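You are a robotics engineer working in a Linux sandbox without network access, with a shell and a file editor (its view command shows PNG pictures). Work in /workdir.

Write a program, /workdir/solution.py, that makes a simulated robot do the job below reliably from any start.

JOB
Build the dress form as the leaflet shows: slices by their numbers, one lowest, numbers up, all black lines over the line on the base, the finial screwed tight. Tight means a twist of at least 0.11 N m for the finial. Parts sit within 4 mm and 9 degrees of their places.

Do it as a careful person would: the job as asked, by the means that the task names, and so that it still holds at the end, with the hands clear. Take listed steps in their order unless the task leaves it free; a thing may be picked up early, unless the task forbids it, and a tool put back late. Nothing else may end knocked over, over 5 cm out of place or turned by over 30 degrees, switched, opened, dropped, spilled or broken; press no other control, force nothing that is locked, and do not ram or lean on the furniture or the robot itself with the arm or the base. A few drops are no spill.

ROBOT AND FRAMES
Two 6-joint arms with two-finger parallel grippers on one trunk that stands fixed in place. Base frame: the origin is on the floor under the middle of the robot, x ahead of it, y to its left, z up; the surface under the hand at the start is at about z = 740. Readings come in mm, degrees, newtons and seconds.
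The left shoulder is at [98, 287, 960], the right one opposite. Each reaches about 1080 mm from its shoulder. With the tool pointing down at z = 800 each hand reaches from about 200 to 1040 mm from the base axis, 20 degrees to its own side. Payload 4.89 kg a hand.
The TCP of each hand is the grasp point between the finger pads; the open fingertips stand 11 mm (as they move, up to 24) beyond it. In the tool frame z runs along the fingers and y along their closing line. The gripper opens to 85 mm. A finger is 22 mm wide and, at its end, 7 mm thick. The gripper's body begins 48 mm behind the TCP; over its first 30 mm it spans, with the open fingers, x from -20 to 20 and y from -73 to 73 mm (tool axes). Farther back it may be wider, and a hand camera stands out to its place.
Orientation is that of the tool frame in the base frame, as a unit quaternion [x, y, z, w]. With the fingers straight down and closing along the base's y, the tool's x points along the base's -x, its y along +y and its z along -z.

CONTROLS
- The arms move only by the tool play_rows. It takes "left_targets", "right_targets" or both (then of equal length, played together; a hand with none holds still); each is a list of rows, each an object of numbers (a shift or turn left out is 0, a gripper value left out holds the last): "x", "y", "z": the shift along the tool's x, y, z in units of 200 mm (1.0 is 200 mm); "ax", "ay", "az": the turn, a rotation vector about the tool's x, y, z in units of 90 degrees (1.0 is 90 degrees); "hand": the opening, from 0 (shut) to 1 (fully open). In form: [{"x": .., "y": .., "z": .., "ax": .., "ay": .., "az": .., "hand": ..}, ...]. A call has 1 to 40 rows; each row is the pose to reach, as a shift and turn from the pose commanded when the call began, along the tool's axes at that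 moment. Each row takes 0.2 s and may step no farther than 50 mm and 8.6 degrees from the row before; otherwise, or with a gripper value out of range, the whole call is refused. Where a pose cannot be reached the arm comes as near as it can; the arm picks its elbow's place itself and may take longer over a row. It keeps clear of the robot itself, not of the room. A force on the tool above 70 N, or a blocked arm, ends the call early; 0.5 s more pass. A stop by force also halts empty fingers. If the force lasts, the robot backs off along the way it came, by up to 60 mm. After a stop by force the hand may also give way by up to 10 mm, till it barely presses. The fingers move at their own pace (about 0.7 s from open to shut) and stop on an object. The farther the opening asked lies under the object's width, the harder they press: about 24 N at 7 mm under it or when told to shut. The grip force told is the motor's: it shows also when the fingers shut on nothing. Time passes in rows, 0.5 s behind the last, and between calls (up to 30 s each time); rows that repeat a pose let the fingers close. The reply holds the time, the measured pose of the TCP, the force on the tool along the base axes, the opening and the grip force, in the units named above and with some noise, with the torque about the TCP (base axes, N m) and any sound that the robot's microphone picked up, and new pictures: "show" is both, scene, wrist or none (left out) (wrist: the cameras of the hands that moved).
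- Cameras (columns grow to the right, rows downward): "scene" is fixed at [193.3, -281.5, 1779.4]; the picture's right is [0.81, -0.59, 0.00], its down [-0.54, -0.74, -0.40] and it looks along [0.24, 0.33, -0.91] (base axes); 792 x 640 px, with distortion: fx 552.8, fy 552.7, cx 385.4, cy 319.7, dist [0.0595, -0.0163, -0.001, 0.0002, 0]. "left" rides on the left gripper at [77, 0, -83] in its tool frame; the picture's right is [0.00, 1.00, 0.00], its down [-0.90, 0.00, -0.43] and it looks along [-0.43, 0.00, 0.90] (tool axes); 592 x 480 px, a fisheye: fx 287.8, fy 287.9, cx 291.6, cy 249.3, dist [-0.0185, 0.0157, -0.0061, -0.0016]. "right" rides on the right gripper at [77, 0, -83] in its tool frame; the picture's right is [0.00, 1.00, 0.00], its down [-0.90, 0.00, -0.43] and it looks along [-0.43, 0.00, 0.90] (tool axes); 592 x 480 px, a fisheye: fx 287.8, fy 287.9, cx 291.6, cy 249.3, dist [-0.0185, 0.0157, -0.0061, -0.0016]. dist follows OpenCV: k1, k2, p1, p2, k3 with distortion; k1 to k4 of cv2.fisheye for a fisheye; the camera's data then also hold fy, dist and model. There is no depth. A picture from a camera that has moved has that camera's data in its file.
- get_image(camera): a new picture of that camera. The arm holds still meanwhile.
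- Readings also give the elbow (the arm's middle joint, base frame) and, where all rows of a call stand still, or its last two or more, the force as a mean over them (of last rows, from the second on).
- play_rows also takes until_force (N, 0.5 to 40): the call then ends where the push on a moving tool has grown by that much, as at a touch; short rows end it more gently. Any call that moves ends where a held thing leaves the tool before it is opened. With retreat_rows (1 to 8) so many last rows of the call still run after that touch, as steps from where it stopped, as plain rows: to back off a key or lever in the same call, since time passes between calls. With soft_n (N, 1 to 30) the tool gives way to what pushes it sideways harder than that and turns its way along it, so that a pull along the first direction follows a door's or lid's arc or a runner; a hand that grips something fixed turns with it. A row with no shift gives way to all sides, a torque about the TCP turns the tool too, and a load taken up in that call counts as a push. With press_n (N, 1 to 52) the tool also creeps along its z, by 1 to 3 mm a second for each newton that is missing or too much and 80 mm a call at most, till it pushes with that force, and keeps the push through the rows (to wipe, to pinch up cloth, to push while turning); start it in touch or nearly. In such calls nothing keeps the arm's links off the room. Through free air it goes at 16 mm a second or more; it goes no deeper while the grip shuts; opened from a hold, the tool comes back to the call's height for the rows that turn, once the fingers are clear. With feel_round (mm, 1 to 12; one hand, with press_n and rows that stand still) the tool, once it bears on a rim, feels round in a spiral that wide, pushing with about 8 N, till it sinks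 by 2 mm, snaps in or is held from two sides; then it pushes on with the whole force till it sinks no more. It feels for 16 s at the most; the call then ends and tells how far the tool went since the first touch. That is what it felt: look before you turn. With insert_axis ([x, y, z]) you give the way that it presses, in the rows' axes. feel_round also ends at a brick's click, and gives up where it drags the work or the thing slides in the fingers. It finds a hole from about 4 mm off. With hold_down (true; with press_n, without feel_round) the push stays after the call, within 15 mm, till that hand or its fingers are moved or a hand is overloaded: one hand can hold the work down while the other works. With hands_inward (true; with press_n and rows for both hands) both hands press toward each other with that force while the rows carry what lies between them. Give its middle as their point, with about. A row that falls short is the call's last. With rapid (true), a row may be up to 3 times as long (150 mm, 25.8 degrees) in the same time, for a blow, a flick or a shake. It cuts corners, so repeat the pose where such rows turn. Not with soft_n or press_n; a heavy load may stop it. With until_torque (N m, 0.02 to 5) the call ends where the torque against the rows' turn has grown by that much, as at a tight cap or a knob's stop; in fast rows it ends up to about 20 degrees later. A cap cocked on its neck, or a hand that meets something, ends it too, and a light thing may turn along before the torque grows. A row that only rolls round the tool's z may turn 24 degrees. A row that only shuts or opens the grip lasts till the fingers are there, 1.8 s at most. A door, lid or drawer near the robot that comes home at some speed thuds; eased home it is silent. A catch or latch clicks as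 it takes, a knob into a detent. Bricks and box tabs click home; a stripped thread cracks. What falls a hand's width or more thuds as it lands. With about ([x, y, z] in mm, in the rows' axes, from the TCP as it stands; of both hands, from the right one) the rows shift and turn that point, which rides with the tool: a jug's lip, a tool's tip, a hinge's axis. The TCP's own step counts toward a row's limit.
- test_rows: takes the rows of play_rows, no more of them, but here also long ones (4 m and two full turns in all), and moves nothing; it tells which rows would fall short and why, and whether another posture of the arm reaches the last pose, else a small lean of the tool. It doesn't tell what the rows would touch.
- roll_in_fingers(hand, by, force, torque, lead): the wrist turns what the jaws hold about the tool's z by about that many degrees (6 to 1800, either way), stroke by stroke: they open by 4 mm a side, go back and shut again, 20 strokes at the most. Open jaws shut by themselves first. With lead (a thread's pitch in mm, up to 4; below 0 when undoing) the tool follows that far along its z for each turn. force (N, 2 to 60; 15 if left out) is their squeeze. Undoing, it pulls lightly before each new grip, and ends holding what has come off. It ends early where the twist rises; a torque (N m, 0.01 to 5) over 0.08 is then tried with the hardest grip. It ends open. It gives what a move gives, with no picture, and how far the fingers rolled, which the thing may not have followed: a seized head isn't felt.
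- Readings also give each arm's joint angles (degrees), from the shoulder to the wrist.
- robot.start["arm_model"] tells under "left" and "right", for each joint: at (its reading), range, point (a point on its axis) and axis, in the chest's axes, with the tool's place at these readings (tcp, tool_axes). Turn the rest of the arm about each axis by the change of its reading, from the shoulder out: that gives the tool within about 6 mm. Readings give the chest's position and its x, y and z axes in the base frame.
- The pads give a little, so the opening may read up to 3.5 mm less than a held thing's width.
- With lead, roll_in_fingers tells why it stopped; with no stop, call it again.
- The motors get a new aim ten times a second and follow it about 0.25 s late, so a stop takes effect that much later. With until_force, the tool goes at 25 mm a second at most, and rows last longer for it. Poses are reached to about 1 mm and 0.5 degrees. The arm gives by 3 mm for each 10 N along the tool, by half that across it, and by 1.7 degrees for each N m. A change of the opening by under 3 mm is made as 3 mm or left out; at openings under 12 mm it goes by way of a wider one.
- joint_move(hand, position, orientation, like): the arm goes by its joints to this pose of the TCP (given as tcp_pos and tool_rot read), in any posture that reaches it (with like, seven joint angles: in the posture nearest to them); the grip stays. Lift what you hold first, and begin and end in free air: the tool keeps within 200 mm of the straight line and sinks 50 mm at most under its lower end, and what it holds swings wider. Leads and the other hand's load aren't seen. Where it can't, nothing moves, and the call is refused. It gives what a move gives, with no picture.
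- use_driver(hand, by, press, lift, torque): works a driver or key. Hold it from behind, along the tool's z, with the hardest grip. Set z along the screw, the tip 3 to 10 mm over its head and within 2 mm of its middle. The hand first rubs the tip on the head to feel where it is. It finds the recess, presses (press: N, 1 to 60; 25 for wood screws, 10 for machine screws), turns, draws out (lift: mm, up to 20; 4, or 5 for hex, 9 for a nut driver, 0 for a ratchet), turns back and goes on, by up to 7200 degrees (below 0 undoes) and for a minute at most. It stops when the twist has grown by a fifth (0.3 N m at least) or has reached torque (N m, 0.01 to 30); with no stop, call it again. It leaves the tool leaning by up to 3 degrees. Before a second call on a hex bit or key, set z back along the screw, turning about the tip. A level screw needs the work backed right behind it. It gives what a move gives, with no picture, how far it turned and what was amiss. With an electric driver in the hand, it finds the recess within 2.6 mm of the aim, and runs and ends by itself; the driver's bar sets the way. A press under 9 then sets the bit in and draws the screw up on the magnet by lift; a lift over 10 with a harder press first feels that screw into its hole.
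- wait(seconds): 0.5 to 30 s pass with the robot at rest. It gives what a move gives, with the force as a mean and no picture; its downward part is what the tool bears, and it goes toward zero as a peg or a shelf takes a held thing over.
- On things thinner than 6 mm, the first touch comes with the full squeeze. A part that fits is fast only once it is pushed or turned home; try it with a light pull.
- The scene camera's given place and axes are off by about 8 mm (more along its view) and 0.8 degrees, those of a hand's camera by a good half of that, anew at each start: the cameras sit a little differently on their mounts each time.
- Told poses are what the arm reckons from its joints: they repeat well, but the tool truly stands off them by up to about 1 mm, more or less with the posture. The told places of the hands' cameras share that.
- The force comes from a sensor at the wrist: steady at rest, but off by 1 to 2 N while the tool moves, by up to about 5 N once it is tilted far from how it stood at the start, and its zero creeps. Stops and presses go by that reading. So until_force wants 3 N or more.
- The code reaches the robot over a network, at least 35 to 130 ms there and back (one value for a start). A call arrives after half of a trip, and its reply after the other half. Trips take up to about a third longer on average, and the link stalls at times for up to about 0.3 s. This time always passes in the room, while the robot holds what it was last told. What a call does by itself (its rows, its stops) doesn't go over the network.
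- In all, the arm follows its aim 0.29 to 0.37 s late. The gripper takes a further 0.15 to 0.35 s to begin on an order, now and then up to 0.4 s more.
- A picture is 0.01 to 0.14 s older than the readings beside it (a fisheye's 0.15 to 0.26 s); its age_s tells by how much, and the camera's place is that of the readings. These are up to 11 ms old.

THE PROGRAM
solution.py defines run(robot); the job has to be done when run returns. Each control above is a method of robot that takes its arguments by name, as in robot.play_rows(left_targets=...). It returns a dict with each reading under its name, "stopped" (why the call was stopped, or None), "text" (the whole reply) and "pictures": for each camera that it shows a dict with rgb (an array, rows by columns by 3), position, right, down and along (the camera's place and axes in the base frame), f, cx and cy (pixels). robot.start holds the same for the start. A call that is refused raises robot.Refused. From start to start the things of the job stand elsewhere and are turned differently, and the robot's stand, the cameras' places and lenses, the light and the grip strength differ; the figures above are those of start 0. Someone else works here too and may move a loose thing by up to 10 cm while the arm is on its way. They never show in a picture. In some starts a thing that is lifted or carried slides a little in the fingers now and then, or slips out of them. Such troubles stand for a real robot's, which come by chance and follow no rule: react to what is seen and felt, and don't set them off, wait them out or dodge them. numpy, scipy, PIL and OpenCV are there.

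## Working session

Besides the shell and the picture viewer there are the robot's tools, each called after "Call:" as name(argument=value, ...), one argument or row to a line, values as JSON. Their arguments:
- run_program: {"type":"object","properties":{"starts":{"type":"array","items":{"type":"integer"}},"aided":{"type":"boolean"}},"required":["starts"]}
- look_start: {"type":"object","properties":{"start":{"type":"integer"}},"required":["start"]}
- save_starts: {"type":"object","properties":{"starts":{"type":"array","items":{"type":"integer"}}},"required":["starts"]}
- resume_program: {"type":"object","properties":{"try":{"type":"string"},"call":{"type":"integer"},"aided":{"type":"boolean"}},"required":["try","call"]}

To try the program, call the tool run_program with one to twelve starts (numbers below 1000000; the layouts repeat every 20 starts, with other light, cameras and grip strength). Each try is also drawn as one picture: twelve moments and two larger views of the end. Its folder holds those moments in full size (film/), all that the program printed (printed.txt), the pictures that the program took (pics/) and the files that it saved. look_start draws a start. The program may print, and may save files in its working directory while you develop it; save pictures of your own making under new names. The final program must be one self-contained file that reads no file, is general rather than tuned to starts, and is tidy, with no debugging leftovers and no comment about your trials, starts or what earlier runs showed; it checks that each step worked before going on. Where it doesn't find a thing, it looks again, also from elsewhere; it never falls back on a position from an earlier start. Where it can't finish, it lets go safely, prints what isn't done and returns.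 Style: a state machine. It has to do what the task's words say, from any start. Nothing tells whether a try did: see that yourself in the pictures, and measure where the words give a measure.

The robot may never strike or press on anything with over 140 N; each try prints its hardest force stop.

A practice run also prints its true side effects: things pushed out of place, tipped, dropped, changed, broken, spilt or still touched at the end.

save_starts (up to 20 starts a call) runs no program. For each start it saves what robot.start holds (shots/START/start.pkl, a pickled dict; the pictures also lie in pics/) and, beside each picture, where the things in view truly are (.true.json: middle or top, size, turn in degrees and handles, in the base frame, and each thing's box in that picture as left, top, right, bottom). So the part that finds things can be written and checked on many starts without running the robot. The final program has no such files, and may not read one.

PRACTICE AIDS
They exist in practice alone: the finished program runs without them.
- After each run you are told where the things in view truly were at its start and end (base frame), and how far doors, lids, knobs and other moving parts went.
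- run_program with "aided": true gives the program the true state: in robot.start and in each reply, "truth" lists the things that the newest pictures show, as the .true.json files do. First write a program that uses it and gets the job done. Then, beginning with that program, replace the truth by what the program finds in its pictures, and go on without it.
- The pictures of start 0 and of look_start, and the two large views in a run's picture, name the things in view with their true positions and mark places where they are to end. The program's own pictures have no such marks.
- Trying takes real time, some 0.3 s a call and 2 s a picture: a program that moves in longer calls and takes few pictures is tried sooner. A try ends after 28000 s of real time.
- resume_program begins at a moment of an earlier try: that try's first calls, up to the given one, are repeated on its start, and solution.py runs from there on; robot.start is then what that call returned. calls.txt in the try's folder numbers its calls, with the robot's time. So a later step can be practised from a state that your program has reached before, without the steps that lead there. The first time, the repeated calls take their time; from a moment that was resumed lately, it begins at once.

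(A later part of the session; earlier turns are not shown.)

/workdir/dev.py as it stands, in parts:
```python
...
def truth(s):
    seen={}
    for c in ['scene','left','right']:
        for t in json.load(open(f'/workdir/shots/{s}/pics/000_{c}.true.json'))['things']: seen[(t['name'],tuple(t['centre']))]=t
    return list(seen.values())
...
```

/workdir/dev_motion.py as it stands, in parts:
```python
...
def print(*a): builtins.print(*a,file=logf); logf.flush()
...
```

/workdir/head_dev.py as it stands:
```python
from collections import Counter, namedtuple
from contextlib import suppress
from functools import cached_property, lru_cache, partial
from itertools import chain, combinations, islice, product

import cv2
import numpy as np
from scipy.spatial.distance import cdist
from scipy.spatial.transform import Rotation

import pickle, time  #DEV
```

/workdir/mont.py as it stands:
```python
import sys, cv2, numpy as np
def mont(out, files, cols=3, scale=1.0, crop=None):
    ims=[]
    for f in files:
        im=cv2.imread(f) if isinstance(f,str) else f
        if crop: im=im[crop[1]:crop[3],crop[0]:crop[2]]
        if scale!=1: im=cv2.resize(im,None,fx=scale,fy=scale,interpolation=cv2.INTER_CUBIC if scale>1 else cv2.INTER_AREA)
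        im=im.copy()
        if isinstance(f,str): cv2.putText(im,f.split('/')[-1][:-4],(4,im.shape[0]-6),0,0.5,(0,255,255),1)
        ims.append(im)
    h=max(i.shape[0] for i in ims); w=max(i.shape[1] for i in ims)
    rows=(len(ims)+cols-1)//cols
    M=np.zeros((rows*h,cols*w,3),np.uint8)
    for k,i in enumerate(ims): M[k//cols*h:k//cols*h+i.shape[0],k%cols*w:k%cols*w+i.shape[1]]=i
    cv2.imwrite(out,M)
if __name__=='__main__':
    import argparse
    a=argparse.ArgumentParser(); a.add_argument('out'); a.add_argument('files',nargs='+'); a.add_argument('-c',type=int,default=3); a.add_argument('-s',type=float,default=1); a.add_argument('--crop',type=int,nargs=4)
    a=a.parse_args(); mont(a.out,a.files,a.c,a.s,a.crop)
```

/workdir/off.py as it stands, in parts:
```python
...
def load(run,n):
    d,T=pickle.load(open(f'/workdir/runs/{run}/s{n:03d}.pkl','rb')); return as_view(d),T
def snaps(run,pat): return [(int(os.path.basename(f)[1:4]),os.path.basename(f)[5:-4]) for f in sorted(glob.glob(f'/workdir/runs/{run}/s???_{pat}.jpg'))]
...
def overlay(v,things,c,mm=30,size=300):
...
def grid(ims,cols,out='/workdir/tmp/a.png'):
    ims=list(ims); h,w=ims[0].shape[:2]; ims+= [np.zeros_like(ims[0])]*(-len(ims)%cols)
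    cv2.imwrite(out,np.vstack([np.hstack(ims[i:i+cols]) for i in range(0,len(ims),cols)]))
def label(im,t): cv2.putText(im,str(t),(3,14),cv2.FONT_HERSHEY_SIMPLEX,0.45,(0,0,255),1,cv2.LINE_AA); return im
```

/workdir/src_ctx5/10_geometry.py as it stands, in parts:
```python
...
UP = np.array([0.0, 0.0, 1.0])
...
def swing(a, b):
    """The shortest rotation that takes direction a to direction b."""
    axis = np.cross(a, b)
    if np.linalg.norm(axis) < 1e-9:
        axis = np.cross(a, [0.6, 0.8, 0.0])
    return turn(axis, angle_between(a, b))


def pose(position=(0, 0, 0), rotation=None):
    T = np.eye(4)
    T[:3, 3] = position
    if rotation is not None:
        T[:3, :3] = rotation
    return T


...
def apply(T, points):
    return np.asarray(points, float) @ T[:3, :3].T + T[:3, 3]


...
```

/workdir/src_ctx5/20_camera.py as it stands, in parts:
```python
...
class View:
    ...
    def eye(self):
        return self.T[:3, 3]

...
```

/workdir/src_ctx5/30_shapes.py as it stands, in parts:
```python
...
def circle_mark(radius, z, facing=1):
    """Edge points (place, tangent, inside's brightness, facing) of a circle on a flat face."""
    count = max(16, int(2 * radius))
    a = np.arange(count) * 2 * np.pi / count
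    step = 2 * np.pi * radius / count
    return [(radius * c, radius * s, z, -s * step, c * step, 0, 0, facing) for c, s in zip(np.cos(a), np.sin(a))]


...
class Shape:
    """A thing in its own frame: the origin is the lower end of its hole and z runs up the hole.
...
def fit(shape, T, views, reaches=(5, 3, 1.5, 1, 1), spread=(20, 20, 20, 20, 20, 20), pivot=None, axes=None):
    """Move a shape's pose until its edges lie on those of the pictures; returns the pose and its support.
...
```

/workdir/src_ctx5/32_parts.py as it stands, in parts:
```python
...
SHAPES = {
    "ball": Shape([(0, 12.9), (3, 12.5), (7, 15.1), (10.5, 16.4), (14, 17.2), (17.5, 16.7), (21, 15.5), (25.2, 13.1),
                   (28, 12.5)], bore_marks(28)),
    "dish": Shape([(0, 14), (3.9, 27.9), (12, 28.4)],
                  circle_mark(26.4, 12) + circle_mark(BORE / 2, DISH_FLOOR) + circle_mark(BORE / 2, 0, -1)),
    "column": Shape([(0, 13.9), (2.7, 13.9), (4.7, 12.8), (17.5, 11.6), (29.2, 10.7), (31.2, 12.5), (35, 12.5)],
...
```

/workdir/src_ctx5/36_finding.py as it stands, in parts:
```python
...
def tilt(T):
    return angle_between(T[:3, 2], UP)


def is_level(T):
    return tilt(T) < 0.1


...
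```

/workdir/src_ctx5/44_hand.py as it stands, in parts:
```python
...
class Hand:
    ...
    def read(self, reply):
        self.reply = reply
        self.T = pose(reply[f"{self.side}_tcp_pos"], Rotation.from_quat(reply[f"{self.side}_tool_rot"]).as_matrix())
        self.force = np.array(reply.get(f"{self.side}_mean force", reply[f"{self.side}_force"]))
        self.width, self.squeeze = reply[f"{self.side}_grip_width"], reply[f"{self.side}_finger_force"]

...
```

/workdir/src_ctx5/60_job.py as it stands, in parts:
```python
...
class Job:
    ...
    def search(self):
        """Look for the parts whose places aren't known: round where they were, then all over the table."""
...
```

```bash
cd /workdir && grep -h "short" runs/011_*/log.txt | cut -c1-330 | head -8; python3 - <<'E'
import glob,re,collections
D=collections.defaultdict(list)
for f in sorted(glob.glob('/workdir/runs/011_*/log.txt')):
    name=st=None
    for l in open(f):
        if l.startswith('=='):
            m=re.match(r'== (.*) (\w+) ([\d.]+) cpu',l); name,st=m[1],m[2]
        elif l.startswith('hold') and st=='align':
            v=[float(x) for x in re.findall(r'-?\d+\.\d*',l)]
            D[name if 'slice' not in name else 'slice'].append((f.split('/')[-2][9:],name,v))
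for k,L in D.items():
    print(k,len(L))
    for r,n,v in L:
        if k!='slice' or v[6]>v[7]+0.01 or abs(v[0])>1.5: print('   ',r,n,v)
E
```

```text
TROUBLE the arm fell short
r 29  [ 245.42 -524.78  842.16] err [-0.22  0.58 54.14 -0.06 -0.09  0.24] F [-0.7  0.2  1.3] w 85.3 0.1 t 1161.0  right hand out of reach, approached as far as the arm can: row 26 (row 26: the arm would meet the robot's body; short by 25.0 mm and 0.0 degrees)
TROUBLE the arm fell short
r 20  [ 264.24 -503.82  829.4 ] err [ -0.34 143.62   0.7   -3.62  -7.68  25.99] F [-1.4 -0.3  1.7] w 85.3 0.1 t 1244.0  right hand out of reach, approached as far as the arm can: row 14 (row 14: the arm would meet the robot's body; short by 6.0 mm and 1.0 degrees)
TROUBLE the arm fell short
r 14  [ 255.82 -536.1   843.6 ] err [  2.18 120.9   12.9   -6.46   5.42  20.64] F [-1.3  0.2  0.6] w 85.3 0.1 t 1359.3  right hand out of reach, approached as far as the arm can: row 7 (row 7: the arm would meet the robot's body; short by 18.0 mm and 3.0 degrees)
TROUBLE the arm fell short
r 20  [ 263.24 -482.82  829.4 ] err [  0.16 129.42  -0.8   -3.8   -7.64  28.48] F [-1.7  0.5  1.5] w 85.3 0.1 t 1440.2  right hand out of reach, approached as far as the arm can: row 14 (row 14: the arm would meet the robot's body; short by 16.0 mm and 4.0 degrees)
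ball 14
    1 ball [-0.05, 0.2, 2.51, -0.16, 1.52, 0.03, 0.59, 0.4]
    1 ball [-0.51, 0.2, 2.76, -0.13, 1.66, 0.02, 0.59, 0.4]
    1 ball [-0.33, 0.27, 2.97, -0.15, 1.39, 0.02, 0.6, 0.37]
    1 ball [0.01, 0.46, 2.97, -0.12, 1.66, 0.02, 0.57, 0.37]
    1 ball [-0.56, 0.54, 2.81, -0.21, 1.85, 0.04, 0.59, 0.38]
    1 ball [0.11, -0.12, 0.01, 0.0, -0.01, 0.0, 0.53, 0.53]
    10 ball [-0.46, -0.15, 0.01, -0.0, 0.01, -0.0, 0.63, 0.63]
    12 ball [-0.25, 0.26, 1.86, -0.26, 1.76, 0.05, 0.66, 0.56]
    13 ball [-0.69, 0.42, 0.03, -0.0, 0.01, 0.0, 0.56, 0.56]
    17 ball [0.43, 0.28, 2.26, -0.46, 1.74, 0.1, 0.65, 0.54]
    18 ball [-0.9, 0.52, 0.06, -0.0, 0.01, -0.0, 0.57, 0.57]
    19 ball [0.07, 0.32, 0.01, -0.0, 0.01, -0.0, 0.58, 0.58]
    5 ball [0.52, 0.46, 0.02, -0.0, 0.02, -0.0, 0.66, 0.66]
    6 ball [-0.01, 0.54, 0.04, -0.0, 0.01, 0.0, 0.63, 0.63]
dish 8
    1 dish [0.39, 0.43, 0.05, -0.0, 0.0, 0.0, 0.57, 0.57]
    10 dish [-0.28, 0.25, 1.46, -0.18, 4.11, 0.08, 0.65, 0.38]
    12 dish [-0.37, 0.05, 0.12, -0.0, 0.01, 0.0, 0.63, 0.63]
    13 dish [0.26, 0.15, -0.09, -0.0, -0.01, -0.0, 0.51, 0.51]
    17 dish [-1.01, 0.21, -0.0, 0.0, -0.0, 0.0, 0.47, 0.47]
    19 dish [-0.56, 0.42, -3.23, -0.16, 0.15, 0.02, 0.56, 0.45]
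    5 dish [1.24, -0.27, -0.06, -0.0, -0.0, -0.0, 0.73, 0.73]
    6 dish [-0.15, 0.27, 0.1, -0.0, 0.01, 0.0, 0.71, 0.71]
column 8
    1 column [2.45, 0.48, -0.03, -0.0, 0.01, 0.0, 0.62, 0.62]
    10 column [0.8, 0.04, 0.03, -0.0, 0.0, 0.0, 0.63, 0.63]
    12 column [-0.23, 0.06, -0.01, 0.0, 0.02, -0.0, 0.62, 0.62]
    13 column [-0.32, -0.11, 0.02, 0.0, -0.0, 0.0, 0.6, 0.6]
    17 column [1.04, 0.85, -0.01, -0.0, 0.0, 0.0, 0.62, 0.62]
    19 column [-0.53, -0.31, 0.02, 0.0, -0.0, 0.0, 0.67, 0.67]
    5 column [-0.01, 0.23, -0.02, -0.0, 0.01, 0.0, 0.65, 0.65]
    6 column [-0.0, 0.49, 0.03, -0.0, -0.0, -0.0, 0.62, 0.62]
plate 8
    1 plate [0.1, 0.33, 1.63, -0.17, -0.75, 2.09, 0.61, 0.51]
    10 plate [-0.25, -0.04, 0.03, 0.0, -0.0, -0.23, 0.56, 0.56]
    12 plate [0.41, -0.2, -0.01, 0.0, -0.0, -0.23, 0.59, 0.59]
    13 plate [-0.3, -0.04, 0.04, 0.0, 0.0, -0.05, 0.59, 0.59]
    17 plate [0.9, -0.08, -0.02, 0.0, 0.0, -0.39, 0.57, 0.57]
    19 plate [2.08, -0.58, 1.35, 0.2, -0.7, 1.05, 0.63, 0.49]
    5 plate [1.54, 0.3, 1.26, 0.28, -0.49, -0.91, 0.72, 0.6]
    6 plate [0.15, -0.09, -0.04, 0.0, 0.0, -0.51, 0.59, 0.59]
slice 91
    1 slice 2 [-0.92, 0.24, 2.68, -0.3, -0.37, 2.81, 0.5, 0.39]
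    1 slice 3 [0.33, -0.14, 3.21, -0.61, -0.39, 0.39, 0.5, 0.33]
    1 slice 6 [-0.39, 0.28, 2.95, 0.03, -0.51, -0.51, 0.44, 0.34]
    1 slice 7 [-1.52, 0.03, 0.01, 0.0, -0.0, 0.21, 0.52, 0.52]
    1 slice 8 [-0.54, 0.28, 2.68, -0.21, 0.9, -0.04, 0.45, 0.37]
    1 slice 8 [2.33, -0.38, 0.89, 0.4, -9.18, 0.29, 0.46, 0.35]
    10 slice 1 [-1.98, 0.32, 0.06, -0.0, 0.0, -0.18, 0.47, 0.47]
    13 slice 3 [0.84, 0.06, 1.43, -0.78, -5.88, 0.71, 0.54, 0.39]
    13 slice 5 [0.8, -0.08, 0.76, -0.24, -7.01, 0.19, 0.53, 0.34]
    17 slice 2 [-2.53, 0.14, -0.02, -0.0, -0.0, 0.75, 0.43, 0.43]
    17 slice 3 [0.55, 0.49, 2.04, -0.06, 0.56, 0.91, 0.53, 0.45]
    17 slice 4 [-0.4, 0.34, 2.19, -0.38, 0.53, -0.79, 0.57, 0.48]
    17 slice 6 [2.24, 0.01, 2.93, 0.02, -0.81, 0.03, 0.58, 0.44]
    17 slice 12 [0.16, 0.27, 2.21, 0.54, 0.66, -0.76, 0.63, 0.51]
    19 slice 10 [3.99, 2.1, 3.44, -5.07, -13.93, -2.78, 0.36, 0.18]
    6 slice 1 [-1.66, 0.21, 0.01, 0.0, -0.0, 0.32, 0.36, 0.36]
neck 16
    10 neck [-2.72, -0.0, -2.24, -0.18, 7.66, 0.16, 0.74, 0.64]
    10 neck [-2.13, 0.02, -1.87, -0.05, 8.76, 0.05, 0.7, 0.59]
    10 neck [-2.65, 0.07, -2.98, -0.06, 9.12, 0.07, 0.71, 0.61]
    10 neck [-0.78, 0.02, -0.0, -0.0, 0.0, 0.0, 0.62, 0.62]
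    12 neck [-0.45, 0.73, -0.01, -0.0, 0.0, 0.0, 0.67, 0.67]
    13 neck [-2.04, -0.16, 0.02, 0.0, 0.0, 0.0, 0.6, 0.6]
    17 neck [-0.62, -0.14, -0.01, 0.0, -0.0, 0.0, 0.61, 0.61]
    6 neck [-3.95, 0.14, -2.49, -0.44, 11.23, 0.51, 0.68, 0.56]
    6 neck [-3.71, 0.3, -2.93, -0.5, 11.11, 0.58, 0.68, 0.58]
    6 neck [-3.99, 0.34, -2.95, -0.54, 11.19, 0.65, 0.67, 0.56]
    6 neck [-3.64, 0.01, -3.11, -0.22, 11.19, 0.28, 0.68, 0.6]
    6 neck [-3.61, 0.26, -2.55, -0.47, 10.98, 0.56, 0.66, 0.53]
    6 neck [-3.83, 0.32, -2.6, -0.47, 11.16, 0.55, 0.69, 0.59]
    6 neck [-3.32, 0.17, -2.38, -0.43, 11.04, 0.51, 0.68, 0.57]
    6 neck [-3.91, 0.26, -2.86, -0.56, 11.19, 0.66, 0.68, 0.58]
    6 neck [-3.76, 0.17, -2.76, -0.46, 11.15, 0.54, 0.66, 0.54]
cap 14
    10 cap [-0.97, -0.03, -2.49, 0.04, 5.5, -0.01, 0.77, 0.68]
    10 cap [-1.74, -0.02, -1.87, 0.02, 5.74, -0.01, 0.76, 0.65]
    10 cap [0.26, 0.08, -5.41, -0.06, 3.41, 0.02, 0.7, 0.49]
    12 cap [-0.78, 0.44, 0.0, -0.0, -0.0, -0.0, 0.69, 0.69]
    13 cap [-2.16, 0.28, -2.31, -0.18, 6.76, 0.12, 0.72, 0.61]
    13 cap [-1.75, 0.57, -2.29, -0.37, 5.21, 0.2, 0.7, 0.61]
    13 cap [-1.58, 0.38, -3.05, -0.37, 5.68, 0.23, 0.72, 0.61]
    13 cap [-1.95, 0.25, -2.65, -0.1, 5.58, 0.06, 0.7, 0.6]
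    13 cap [-1.62, 0.32, -2.99, -0.27, 5.81, 0.18, 0.72, 0.61]
    13 cap [-1.5, 0.15, -3.44, -0.14, 5.93, 0.08, 0.72, 0.61]
    13 cap [-1.21, 0.13, -2.98, -0.21, 5.78, 0.13, 0.71, 0.61]
    13 cap [1.21, 0.34, -0.02, -0.0, 0.0, 0.0, 0.63, 0.63]
    17 cap [-1.29, 0.28, -1.09, -0.16, 5.63, 0.11, 0.72, 0.63]
    17 cap [0.41, 0.36, -0.0, 0.0, 0.0, 0.0, 0.66, 0.66]
finial 3
    10 finial [-1.5, 0.07, 2.4, -0.18, -2.31, -0.04, 0.67, 0.55]
    12 finial [-1.38, -0.17, 2.38, -0.19, -1.8, -0.04, 0.68, 0.53]
    13 finial [-0.94, 0.19, -0.0, 0.0, 0.0, -0.0, 0.52, 0.52]
```

```bash
cd /workdir && cat > t35.py <<'E'
from off import *
from scipy.optimize import minimize
runs=[os.path.basename(r) for r in sorted(glob.glob('runs/011_*'))]
def data(name):
    out=[]
    for run in runs:
        log=open(f'runs/{run}/log.txt').read()
        for kind in ('pre','held'):
            for n,_ in snaps(run,f'{name}_{kind}')[:2]:
                v,T=load(run,n)
                if kind=='pre' and not is_level(T): continue
                if kind=='held':
                    import re
                    m=re.search(r'hold \[([^\]]*)\] [\d.]+ [\d.]+\n   snap %d\n'%n,log); d=np.array(m[1].split(),float)
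                    if tilt(T)>13 or T[2,3]<900: continue
                    T=pose(T[:3,3]-d[2]*UP,swing(T[:3,2],UP)@T[:3,:3])
                out.append((run,n,kind,v,T))
    return out
def score(shape,D,show=False):
    qs=[fit(shape,T,[v],(3,2,1),(3,3,0.1,0.01,0.01,0.01))[1] for *_,v,T in D]
    if show: print(np.array(qs))
    return np.mean(qs)
name=sys.argv[1]; D=data(name); print(len(D),[d[2][0] for d in D])
mk={'neck':(lambda p:Shape([(0,p[0]),(p[1],p[0])],circle_mark(p[2],p[1])),[12.3,14,7]),
    'cap':(lambda p:Shape([(0,p[0]),(p[1],p[2]),(p[3],p[4])],circle_mark(p[5],p[3])),[13.7,6.9,13.9,8.9,7.2,7]),
    'ball':(lambda p:Shape([(z*p[0]/28,r*p[1]/17.2 if 0<z<28 else p[2]) for z,r in SHAPES['ball'].rings[:,:2]],circle_mark(p[3],p[0])),[28,17.2,12.6,7]),
    'finial':(lambda p:Shape([(0,p[0]),(p[1]-10,p[0]-.3)]+[(p[1]+p[2]*np.sin(a),p[2]*np.cos(a)) for a in np.radians(np.arange(-37.5,85,15))]),[8.7,18.5,13])}[name]
f,p=mk; p=np.array(p,float); print(score(f(p),D,True))
for step in (0.6,0.3,0.15):
    for it in range(2):
        for k in range(len(p)):
            e=np.eye(len(p))[k]*step
            c=[score(f(p+s*e),D) for s in (-1,0,1)]
            p=p+(np.argmax(c)-1)*e
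    print(p,max(c))
score(f(p),D,True)
grid([label(overlay(v,[(f(p),fit(f(p),T,[v],(3,2,1),(3,3,0.1,0.01,0.01,0.01))[0])],apply(T,(0,0,8)),22,280),f'{r[4:]} {n} {k}') for r,n,k,v,T in D[:12]],6,f'tmp/{name}.png')
E
(python3 t35.py neck; python3 t35.py ball) > tmp/o1.txt 2>&1 & (python3 t35.py cap; python3 t35.py finial) > tmp/o2.txt 2>&1; wait; cat tmp/o1.txt tmp/o2.txt; python3 -c "
import cv2,numpy as np
ims=[cv2.imread(f'/workdir/tmp/{n}.png')[:280] for n in ('neck','cap','ball','finial')]
cv2.imwrite('/workdir/tmp/a.png',np.vstack(ims))"
```

```text
11 ['p', 'p', 'h', 'p', 'h', 'p', 'h', 'p', 'h', 'p', 'h']
[0.65 0.55 0.64 0.6  0.67 0.61 0.6  0.61 0.61 0.6  0.22]
0.5773038933828466
[12.3 14.6  7. ] 0.5828785528922503
[12.3 14.6  7. ] 0.5828785528922503
[12.45 14.3   6.85] 0.5908847547988979
[0.66 0.54 0.66 0.65 0.65 0.67 0.63 0.64 0.61 0.59 0.21]
18 ['p', 'h', 'p', 'h', 'p', 'h', 'p', 'h', 'p', 'h', 'p', 'h', 'p', 'h', 'p', 'h', 'p', 'h']
[0.63 0.44 0.62 0.65 0.72 0.6  0.55 0.58 0.66 0.59 0.65 0.58 0.61 0.61 0.72 0.66 0.7  0.65]
0.6233006683403733
[28.6 17.2 12.6  7. ] 0.6249003212251254
[28.6 17.2 12.6  7. ] 0.6249003212251254
[28.3  17.2  12.75  7.  ] 0.6295535961807837
[0.65 0.53 0.61 0.67 0.7  0.63 0.54 0.59 0.68 0.61 0.63 0.62 0.6  0.62 0.69 0.64 0.67 0.65]
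11 ['p', 'p', 'h', 'p', 'h', 'p', 'p', 'h', 'p', 'p', 'h']
[0.69 0.73 0.67 0.62 0.68 0.53 0.68 0.6  0.6  0.69 0.63]
0.6480402379585883
[12.5  7.5 13.9  8.9  6.   7. ] 0.669737521688525
[12.8  7.2 13.9  8.9  5.4  7. ] 0.6737244933488256
[12.8   7.5  13.9   9.05  5.1   6.85] 0.6848752706854991
[0.69 0.73 0.76 0.62 0.76 0.54 0.69 0.72 0.6  0.68 0.74]
4 ['p', 'h', 'p', 'h']
[0.49 0.55 0.52 0.53]
0.5207806112471602
[ 9.3 18.5 13. ] 0.5429551106236415
[ 8.7 18.5 13.3] 0.5658081838651852
[ 8.7 18.5 13.3] 0.5658081838651852
[0.52 0.65 0.51 0.59]
```

View /workdir/tmp/a.png

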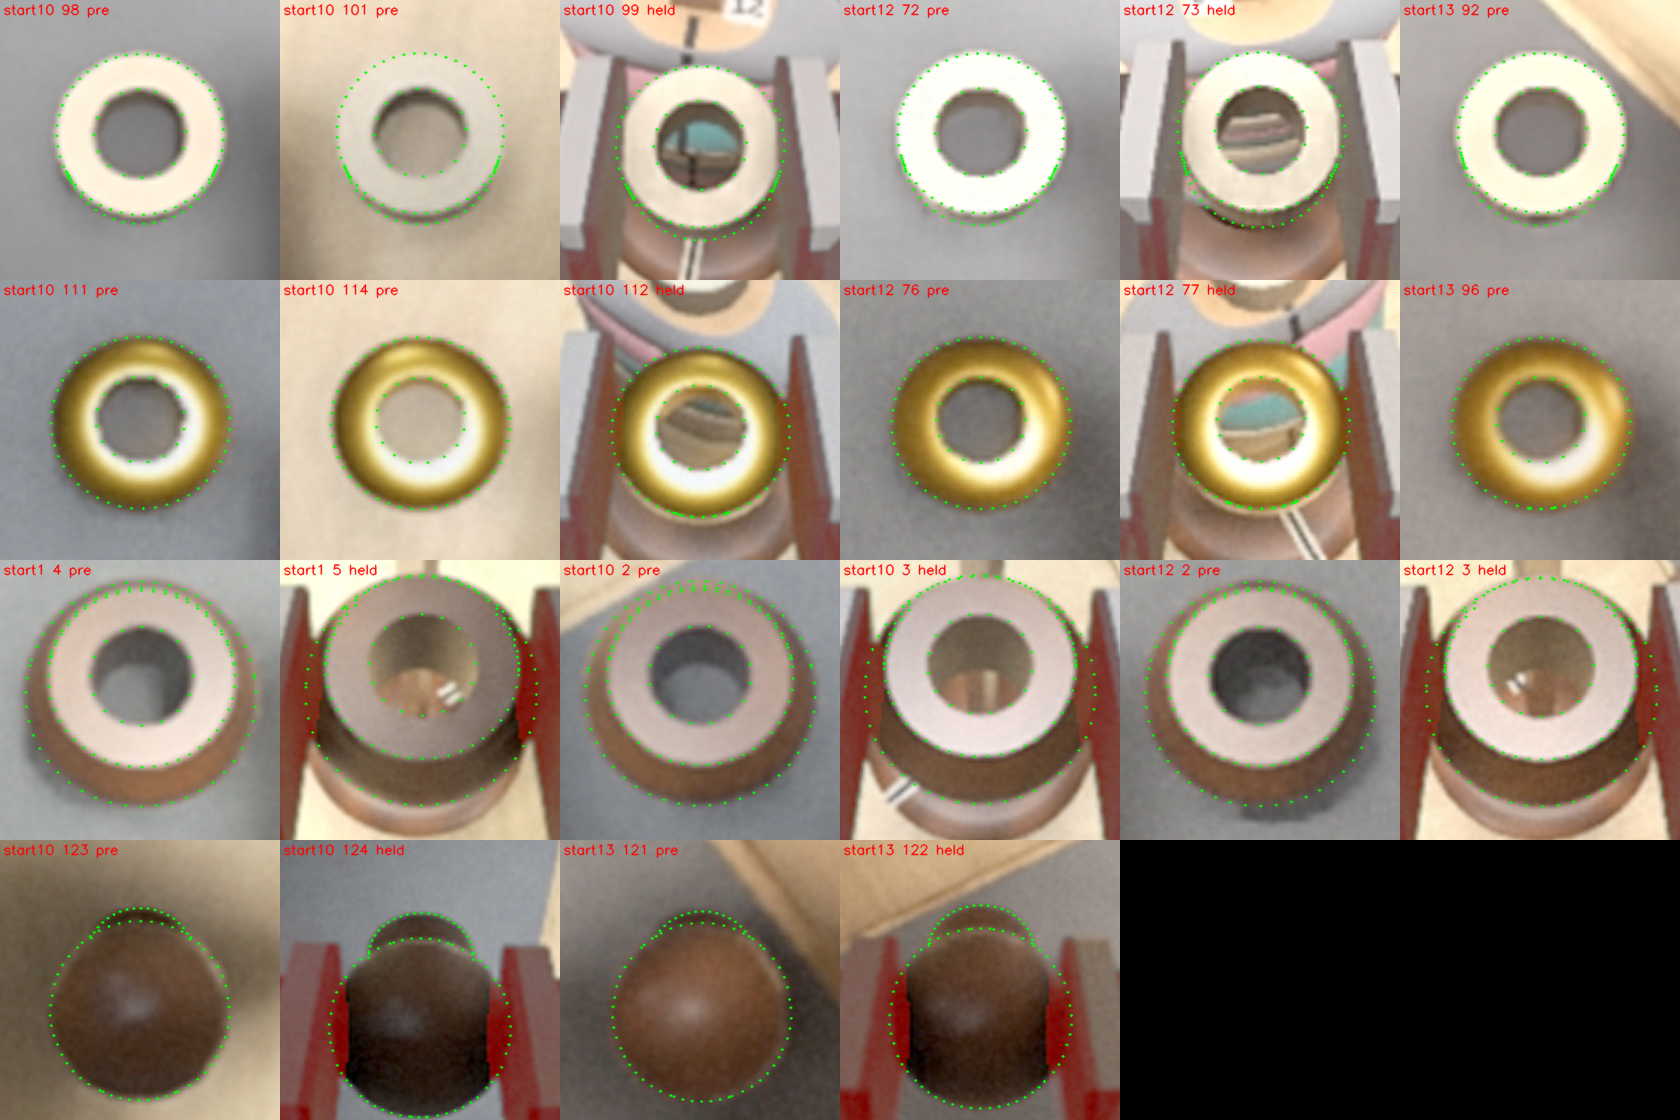

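```bash
cd /workdir && grep TRUTH runs/012_start1/log.txt | cut -c1-900; python3 - <<'E'
import sys; sys.path.insert(0,'/workdir')
from dev import *
for t in truth(0): print(t['name'],t['centre'],t.get('size'),t.get('turn'))
E
python3 - <<'E'
import glob,re
for f in sorted(glob.glob('/workdir/runs/011_*/log.txt')):
    name=st=None; out=[]
    for l in open(f):
        if l.startswith('=='):
            m=re.match(r'== (.*) (\w+) ([\d.]+) cpu',l); name,st=m[1],m[2]
        elif l.startswith('rod'):
            v=[float(x) for x in re.findall(r'-?\d+\.\d*',l)]; out.append(f"{name.replace('slice ','')}:{v[0]:.1f},{v[1]:.1f}")
        elif l.startswith('BLOCKED'): out.append('B'+l.split()[-1])
        elif l.startswith('built'):
            v=[float(x) for x in re.findall(r'-?\d+\.\d*',l)]; out.append(f"({v[0]:.1f},{v[1]:.1f},{v[2]:.1f},{v[5]:.0f})")
    print(f.split('/')[-2],' '.join(out),'\n')
E
```

```text
TRUTH neck [579.35  18.21 747.25  30.07   8.55   9.49] [{'name': 'dress form base', 'centre': [493.0, -96.0, 875.0], 'size': [116.0, 116.0, 270.0], 'yaw': -58.0, 'tilt': 0, 'foot_top_z': [740.0, 1010.0]}, {'name': 'stem ball', 'centre': [395.0, -305.0, 762.0], 'size': [35.0, 35.0, 28.0], 'yaw': -135.0, 'tilt': 0, 'foot_top_z': [748.0, 776.0]}, {'name': 'pin dish', 'centre': [521.0, 180.0, 754.0], 'size': [57.0, 57.0, 12.0], 'yaw': 32.0, 'tilt': 0, 'foot_top_z': [748.0, 760.0]}, {'name': 'stem column', 'centre': [554.0, 279.0, 765.0], 'size': [28.0, 28.0, 35.0], 'yaw': -148.0, 'tilt': 0, 'foot_top_z': [748.0, 783.0]}, {'name': 'hip plate', 'centre': [478.0, -233.0, 750.0], 'size': [70.0, 44.0, 9.0], 'yaw': -179.0, 'tilt': 17, 'foot_top_z': [739.0, 762.0]}]
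TRUTH cap [ 520.94 -431.81  748.      0.      0.     -0.09] [{'name': 'dress form base', 'centre': [493.0, -96.0, 875.0], 'size': [116.0, 116.0, 270.0], 'yaw': -58.0, 'tilt': 0, 'foot_top_z': [740.0, 1010.0]}, {'name': 'stem ball', 'centre': [395.0, -305.0, 762.0], 'size': [35.0, 35.0, 28.0], 'yaw': -135.0, 'tilt': 0, 'foot_top_z': [748.0, 776.0]}, {'name': 'pin dish', 'centre': [521.0, 180.0, 754.0], 'size': [57.0, 57.0, 12.0], 'yaw': 32.0, 'tilt': 0, 'foot_top_z': [748.0, 760.0]}, {'name': 'stem column', 'centre': [554.0, 279.0, 765.0], 'size': [28.0, 28.0, 35.0], 'yaw': -148.0, 'tilt': 0, 'foot_top_z': [748.0, 783.0]}, {'name': 'hip plate', 'centre': [478.0, -233.0, 750.0], 'size': [70.0, 44.0, 9.0], 'yaw': -179.0, 'tilt': 17, 'foot_top_z': [739.0, 762.0]}]
TRUTH finial [ 581.13 -332.58  748.     -0.     -0.   -139.99] [{'name': 'dress form base', 'centre': [493.0, -96.0, 875.0], 'size': [116.0, 116.0, 270.0], 'yaw': -58.0, 'tilt': 0, 'foot_top_z': [740.0, 1010.0]}, {'name': 'stem ball', 'centre': [395.0, -305.0, 762.0], 'size': [35.0, 35.0, 28.0], 'yaw': -135.0, 'tilt': 0, 'foot_top_z': [748.0, 776.0]}, {'name': 'pin dish', 'centre': [521.0, 180.0, 754.0], 'size': [57.0, 57.0, 12.0], 'yaw': 32.0, 'tilt': 0, 'foot_top_z': [748.0, 760.0]}, {'name': 'stem column', 'centre': [554.0, 279.0, 765.0], 'size': [28.0, 28.0, 35.0], 'yaw': -148.0, 'tilt': 0, 'foot_top_z': [748.0, 783.0]}, {'name': 'hip plate', 'centre': [478.0, -233.0, 750.0], 'size': [70.0, 44.0, 9.0], 'yaw': -179.0, 'tilt': 17, 'foot_top_z': [739.0, 762.0]}]
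dress form base [508.0, 43.0, 875.0] [116.0, 116.0, 270.0] None
stem ball [383.0, -166.0, 762.0] [35.0, 35.0, 28.0] None
pin dish [617.0, 302.0, 751.0] [57.0, 57.0, 12.0] None
stem column [425.0, 190.0, 765.0] [28.0, 28.0, 35.0] None
hip plate [492.0, -144.0, 752.0] [70.0, 44.0, 9.0] None
body slice [456.0, -354.0, 754.0] [76.0, 50.0, 12.0] None
body slice [315.0, 314.0, 754.0] [76.0, 50.0, 12.0] None
body slice [337.0, -82.0, 752.0] [74.0, 49.0, 12.0] None
body slice [407.0, 415.0, 754.0] [68.0, 45.0, 12.0] None
body slice [511.0, 264.0, 754.0] [59.0, 40.0, 12.0] None
body slice [305.0, -384.0, 754.0] [54.0, 36.0, 12.0] None
body slice [309.0, 405.0, 754.0] [59.0, 40.0, 12.0] None
body slice [397.0, -234.0, 754.0] [65.0, 48.0, 12.0] None
body slice [402.0, 315.0, 754.0] [68.0, 51.0, 12.0] None
body slice [318.0, -239.0, 754.0] [71.0, 50.0, 12.0] None
body slice [501.0, 429.0, 754.0] [78.0, 44.0, 12.0] None
011_start1 ball:-0.0,-0.5 ball:-0.0,0.5 ball:-0.0,0.2 ball:-0.0,0.1 ball:-1.5,0.6 ball:-1.5,-0.7 (-1.7,-0.8,-0.0,-0) dish:0.0,-0.3 (-0.1,0.2,0.0,0) column:0.0,-0.2 (0.1,-0.3,-0.0,-0) plate:-0.0,0.3 (0.7,-0.4,0.0,-0) 1:-0.0,0.4 (1.2,-0.2,0.0,-1) 2:0.0,-0.2 (-0.1,-0.4,0.0,-1) 3:-0.0,-0.4 (-0.5,0.1,0.0,-0) 4:0.0,-0.2 (0.2,0.3,0.0,0) 5:0.0,0.1 B267.9 (0.1,-0.3,0.0,0) 6:-0.0,-0.2 B250.9 (-0.9,-0.0,0.0,-0) 7:0.0,-0.1 (0.3,0.3,0.0,0) 8:-0.0,-0.1 B254.0 

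011_start10 ball:-0.0,0.0 (0.0,0.1,0.0,0) dish:-1.5,-0.3 (0.1,0.1,0.0,0) column:-1.5,1.3 (0.3,-0.4,-0.0,-0) (-0.2,-1.1,-0.0,-0) plate:-0.0,1.0 (0.3,0.0,-0.0,0) 1:-0.0,0.2 (0.2,-0.2,0.0,-1) 2:0.0,-0.2 (-0.1,-0.5,0.0,-1) 3:-0.0,-0.1 (0.6,0.1,0.0,-0) 4:0.0,-0.3 (-0.4,-0.0,0.0,0) 5:0.0,0.1 B269.2 (0.3,0.2,-0.0,-0) 6:0.0,0.3 (-0.4,0.1,0.0,-0) 7:0.0,0.1 B267.7 (0.7,0.4,-0.0,-0) 8:0.0,0.0 (-0.0,0.3,0.0,-0) 9:0.0,0.1 B268.1 (1.0,0.5,-0.0,0) 10:0.0,0.4 (0.4,0.3,0.0,-0) 11:0.0,0.1 (-0.5,-0.1,-0.0,-0) 12:0.0,-0.0 (0.2,0.0,0.0,-0) neck:-1.5,1.4 (0.1,-0.3,0.0,-0) cap:-1.5,0.7 (-0.4,-0.9,-0.0,0) finial:-1.5,-0.1 

011_start12 ball:-0.0,0.5 (-0.5,-0.0,0.0,0) dish:0.0,-0.8 (0.0,0.8,0.0,0) column:-1.5,0.4 (-0.7,0.2,0.0,-0) plate:-0.0,0.8 (-0.7,-0.2,-0.0,0) 1:-1.5,-0.1 (0.3,0.0,0.0,0) 2:-1.5,-0.6 (-0.4,-0.0,0.0,-0) 3:-0.0,0.1 (-0.2,-0.3,0.0,-0) 4:0.0,-0.3 (-0.9,-0.0,0.0,-0) 5:-0.0,-0.3 (-0.2,0.2,0.0,0) 6:-0.0,-0.2 (0.2,-0.1,0.0,0) 7:-0.0,-0.1 (-0.6,0.0,0.0,-0) 8:0.0,-0.1 (0.4,0.1,0.0,-0) 9:-0.0,-0.4 (0.1,0.2,0.0,-0) 10:0.0,-0.3 (-0.2,-0.3,0.0,-0) 11:0.0,-0.4 (-0.0,-0.1,-0.0,-0) 12:0.0,-0.2 (0.2,-0.1,0.0,-0) neck:-0.0,-0.2 (-0.3,0.2,0.0,0) cap:-0.0,-0.4 (-0.5,0.2,-0.0,-0) finial:0.0,-0.4 

011_start13 ball:0.0,-0.5 (0.4,-0.8,-0.0,0) dish:0.0,-0.9 (-0.7,-0.2,0.0,-0) column:0.0,-0.4 (-0.1,0.3,0.0,0) plate:-0.0,-0.1 (-0.1,-0.4,0.0,-1) 1:0.0,-0.1 (-0.6,0.2,0.0,0) 2:-0.0,-0.1 B269.2 (-0.2,0.3,0.0,0) 3:0.0,0.1 B252.9 3:0.0,-0.4 (0.2,-0.2,0.0,0) 4:-3.0,-0.3 B269.5 B254.4 4:-0.0,-0.8 B251.0 (1.6,0.3,0.0,0) 5:-0.0,-0.0 B253.8 5:-0.0,-0.1 B267.6 (0.6,-0.1,-0.0,0) 6:0.0,-0.1 B268.6 (0.6,-0.4,0.0,0) 7:0.0,0.2 (0.1,-0.2,0.0,0) 8:0.0,-0.2 (-0.3,0.4,0.0,-0) 9:0.0,-0.4 (-0.1,0.1,0.0,0) 10:0.0,-0.6 (0.7,-0.1,0.0,0) 11:0.0,-0.7 (-0.6,0.2,-0.0,-0) 12:1.5,0.3 B269.0 (-0.8,-0.7,0.0,0) neck:1.5,0.7 (-0.5,-1.0,-0.0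,0) cap:-0.0,0.2 (-1.2,0.1,-0.0,-0) finial:-0.0,-0.1 

011_start17 ball:-1.5,-0.5 (1.4,-0.0,0.0,0) dish:-1.5,0.1 B251.7 (1.1,0.0,-0.0,0) column:-0.0,-0.0 (-1.1,-0.2,-0.0,-0) plate:-0.0,-1.4 (-0.7,-0.2,0.0,-0) 1:0.0,0.0 B248.1 (-1.9,1.1,0.0,-0) 2:0.0,0.3 (0.4,-0.8,-0.0,-0) 3:0.0,0.1 (0.3,-0.3,0.0,0) 4:0.0,0.3 (-0.2,-0.0,0.0,0) 5:0.0,-0.5 (-0.4,0.2,-0.0,0) 6:0.0,0.5 (0.3,-0.0,0.0,0) 7:0.0,-0.5 (-0.1,0.3,-0.0,-0) 8:0.0,0.1 (-0.2,0.0,0.0,-0) 9:0.0,-0.2 (0.2,0.1,0.0,0) 10:0.0,-0.3 (-0.7,0.3,0.0,0) 11:1.5,-0.1 (-1.4,0.2,-0.0,0) 12:0.0,0.2 (-0.7,-0.3,0.0,-0) neck:-1.5,-0.3 B255.7 (0.2,0.6,0.0,-0) cap:-3.0,0.4 (0.2,-0.7,-0.0,0) (-0.1,0.0,-0.0,0) (-0.6,0.1,0.0,0) (0.0,0.0,-0.0,0) (0.0,0.1,-0.0,0) (-0.4,-0.1,-0.0,0) (-0.2,0.1,-0.0,0) (-0.1,-0.0,-0.0,0) (0.1,0.2,-0.0,0) (-0.4,-0.1,-0.0,-0) (-0.4,-0.1,-0.0,0) 

011_start18 ball:0.0,0.1 (-0.4,-0.1,0.0,0) 

011_start19 ball:-0.0,-0.3 (-0.4,-0.1,0.0,0) dish:-0.0,-0.6 (0.1,-0.1,-0.0,-0) column:-0.0,0.1 (-0.1,0.3,-0.0,-0) plate:-0.0,0.9 (-0.7,0.5,0.0,-0) 1:0.0,-0.9 (-0.3,-0.3,0.0,-0) 2:0.0,0.2 (0.4,0.5,-0.0,-0) 3:0.0,0.3 (0.3,0.0,0.0,-0) 4:-0.0,0.1 B268.0 (0.2,0.1,0.0,-0) 5:-0.0,0.1 B268.2 (0.0,0.4,-0.0,-0) 6:-0.0,0.0 (-0.9,0.3,-0.0,0) 7:-0.0,0.2 B268.8 (-0.1,0.2,0.0,-0) 8:0.0,0.3 (-0.5,0.3,0.0,0) 9:-1.5,0.3 (-0.3,0.1,0.0,-0) 

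011_start5 ball:-0.0,-1.0 (1.4,-0.0,-0.0,-0) dish:0.0,0.7 (0.3,0.4,-0.0,0) column:0.0,0.2 (0.2,0.3,0.0,-0) (0.3,0.5,0.0,-0) plate:-0.0,-0.6 (0.3,-0.2,0.0,-0) 1:0.0,-0.3 (-0.3,-0.5,0.0,1) 2:-1.5,-0.3 (-0.6,0.2,0.0,-0) 3:1.5,-0.3 (0.5,-0.5,0.0,0) 4:-0.0,-0.3 (0.2,-0.3,0.0,0) 5:0.0,-0.3 B247.0 (-0.5,-0.1,-0.0,-0) 6:0.0,0.3 (0.2,-0.0,0.0,-0) 

011_start6 ball:-0.0,-0.2 (-0.6,-0.1,0.0,-0) dish:-0.0,-0.4 (0.3,-0.5,0.0,0) column:-0.0,0.2 (-0.5,-0.5,0.0,-0) plate:-0.0,-0.1 (0.5,-0.2,-0.0,-0) 1:0.0,0.1 (-0.5,-0.3,0.0,1) 2:0.0,-0.3 (0.7,-0.2,0.0,-0) 3:0.0,0.7 B250.1 (-0.6,-0.0,0.0,0) 4:-1.5,-0.5 B251.3 (2.1,-0.2,0.0,0) 5:-1.5,0.1 5:0.0,0.7 (0.8,-0.0,0.0,0) 6:0.0,-0.1 (0.7,0.0,0.0,-0) 7:1.5,-0.7 (-0.0,-0.0,-0.0,-0) 8:-0.0,0.5 (-1.4,0.2,-0.0,-0) 9:0.0,-0.0 (-0.4,0.2,0.0,0) 10:0.0,-0.2 (-0.8,-0.0,-0.0,0) 11:-0.0,-0.2 (-0.6,0.1,-0.0,-0) 12:1.5,0.5 (-0.7,-0.7,0.0,-0) 

011_start9  
```

```bash
cd /workdir && python3 - <<'E'
import glob,re
for f in sorted(glob.glob('/workdir/runs/011_*/log.txt')):
    name=st=None; out=[]
    for l in open(f):
        if l.startswith('=='):
            m=re.match(r'== (.*) (\w+) ([\d.]+) cpu',l); name,st=m[1],m[2]
        elif l.startswith('built'):
            v=[float(x) for x in re.findall(r'-?\d+\.\d*',l)]; out.append(f"{name.replace('slice ','')}{'*' if st=='inspect' else ''}:{v[6]:.2f}/{v[7] if len(v)>7 else 0:.2f}")
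    print(f.split('/')[-2][9:],' '.join(out))
E
cat > t36.py <<'E'
from off import *
ims=[]
for run,pat in (('011_start17','cap_built'),('011_start10','column_built'),('011_start5','column_built'),('011_start12','cap_built'),('011_start12','neck_built'),('011_start13','cap_built'),('011_start13','slice_12_built'),('011_start13','slice_6_built')):
    for n,t in snaps(run,pat)[:3]: ims.append(label(cv2.imread(glob.glob(f'runs/{run}/s{n:03d}_*.jpg')[0]),f'{run[4:]} {n} {t}'))
grid(ims,6)
E
python3 t36.py
```

```text
1 ball:0.42/0.00 dish:0.53/0.29 column:0.49/0.49 plate:0.49/0.05 1:0.36/0.15 2:0.38/0.18 3:0.31/0.21 4:0.47/0.28 5:0.37/0.23 6*:0.41/0.20 7:0.45/0.17
10 ball:0.37/0.00 dish:0.57/0.18 column:0.50/0.48 plate*:0.26/0.50 plate:0.51/0.06 1:0.48/0.13 2:0.44/0.23 3:0.41/0.19 4:0.48/0.25 5:0.35/0.25 6:0.49/0.24 7:0.46/0.19 8:0.43/0.13 9:0.39/0.16 10:0.52/0.27 11:0.47/0.28 12:0.45/0.28 neck:0.57/0.31 cap:0.51/0.26
12 ball:0.42/0.00 dish:0.57/0.23 column:0.56/0.51 plate:0.48/0.08 1:0.49/0.19 2:0.48/0.24 3:0.44/0.21 4:0.50/0.25 5:0.39/0.22 6:0.50/0.23 7:0.49/0.20 8:0.46/0.15 9:0.45/0.14 10:0.54/0.25 11:0.52/0.26 12:0.48/0.31 neck:0.56/0.31 cap:0.56/0.41
13 ball:0.39/0.00 dish:0.53/0.22 column:0.57/0.50 plate:0.54/0.03 1:0.46/0.20 2:0.47/0.22 3:0.36/0.19 4:0.46/0.29 5:0.36/0.22 6:0.49/0.21 7:0.46/0.16 8:0.44/0.14 9:0.38/0.15 10:0.48/0.20 11:0.48/0.27 12:0.40/0.29 neck:0.44/0.27 cap:0.56/0.31
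17 ball:0.40/0.00 dish:0.56/0.20 column:0.52/0.49 plate:0.49/0.06 1:0.44/0.19 2:0.46/0.21 3:0.38/0.23 4:0.47/0.30 5:0.41/0.26 6:0.53/0.24 7:0.43/0.18 8:0.42/0.14 9:0.37/0.14 10:0.49/0.26 11:0.42/0.27 12:0.40/0.27 neck:0.57/0.29 cap:0.24/0.35 cap*:0.36/0.41 cap*:0.35/0.41 cap*:0.35/0.39 cap*:0.33/0.42 cap*:0.34/0.40 cap*:0.35/0.41 cap*:0.34/0.40 cap*:0.34/0.41 cap*:0.35/0.40 cap*:0.36/0.39
18 ball:0.40/0.00
19 ball:0.40/0.00 dish:0.59/0.23 column:0.55/0.52 plate:0.50/0.07 1:0.44/0.18 2:0.48/0.26 3:0.43/0.23 4:0.53/0.33 5:0.33/0.25 6:0.46/0.20 7:0.43/0.19 8:0.42/0.12 9:0.44/0.15
5 ball:0.45/0.00 dish:0.57/0.26 column:0.52/0.53 column*:0.53/0.49 plate:0.50/0.13 1:0.51/0.13 2:0.47/0.24 3:0.53/0.27 4:0.56/0.31 5:0.40/0.30 6:0.55/0.26
6 ball:0.40/0.00 dish:0.59/0.26 column:0.55/0.50 plate:0.48/0.05 1:0.50/0.19 2:0.50/0.23 3:0.42/0.24 4:0.51/0.29 5:0.38/0.27 6:0.51/0.27 7:0.44/0.18 8:0.41/0.16 9:0.39/0.14 10:0.49/0.24 11:0.46/0.26 12:0.37/0.28
9 
```

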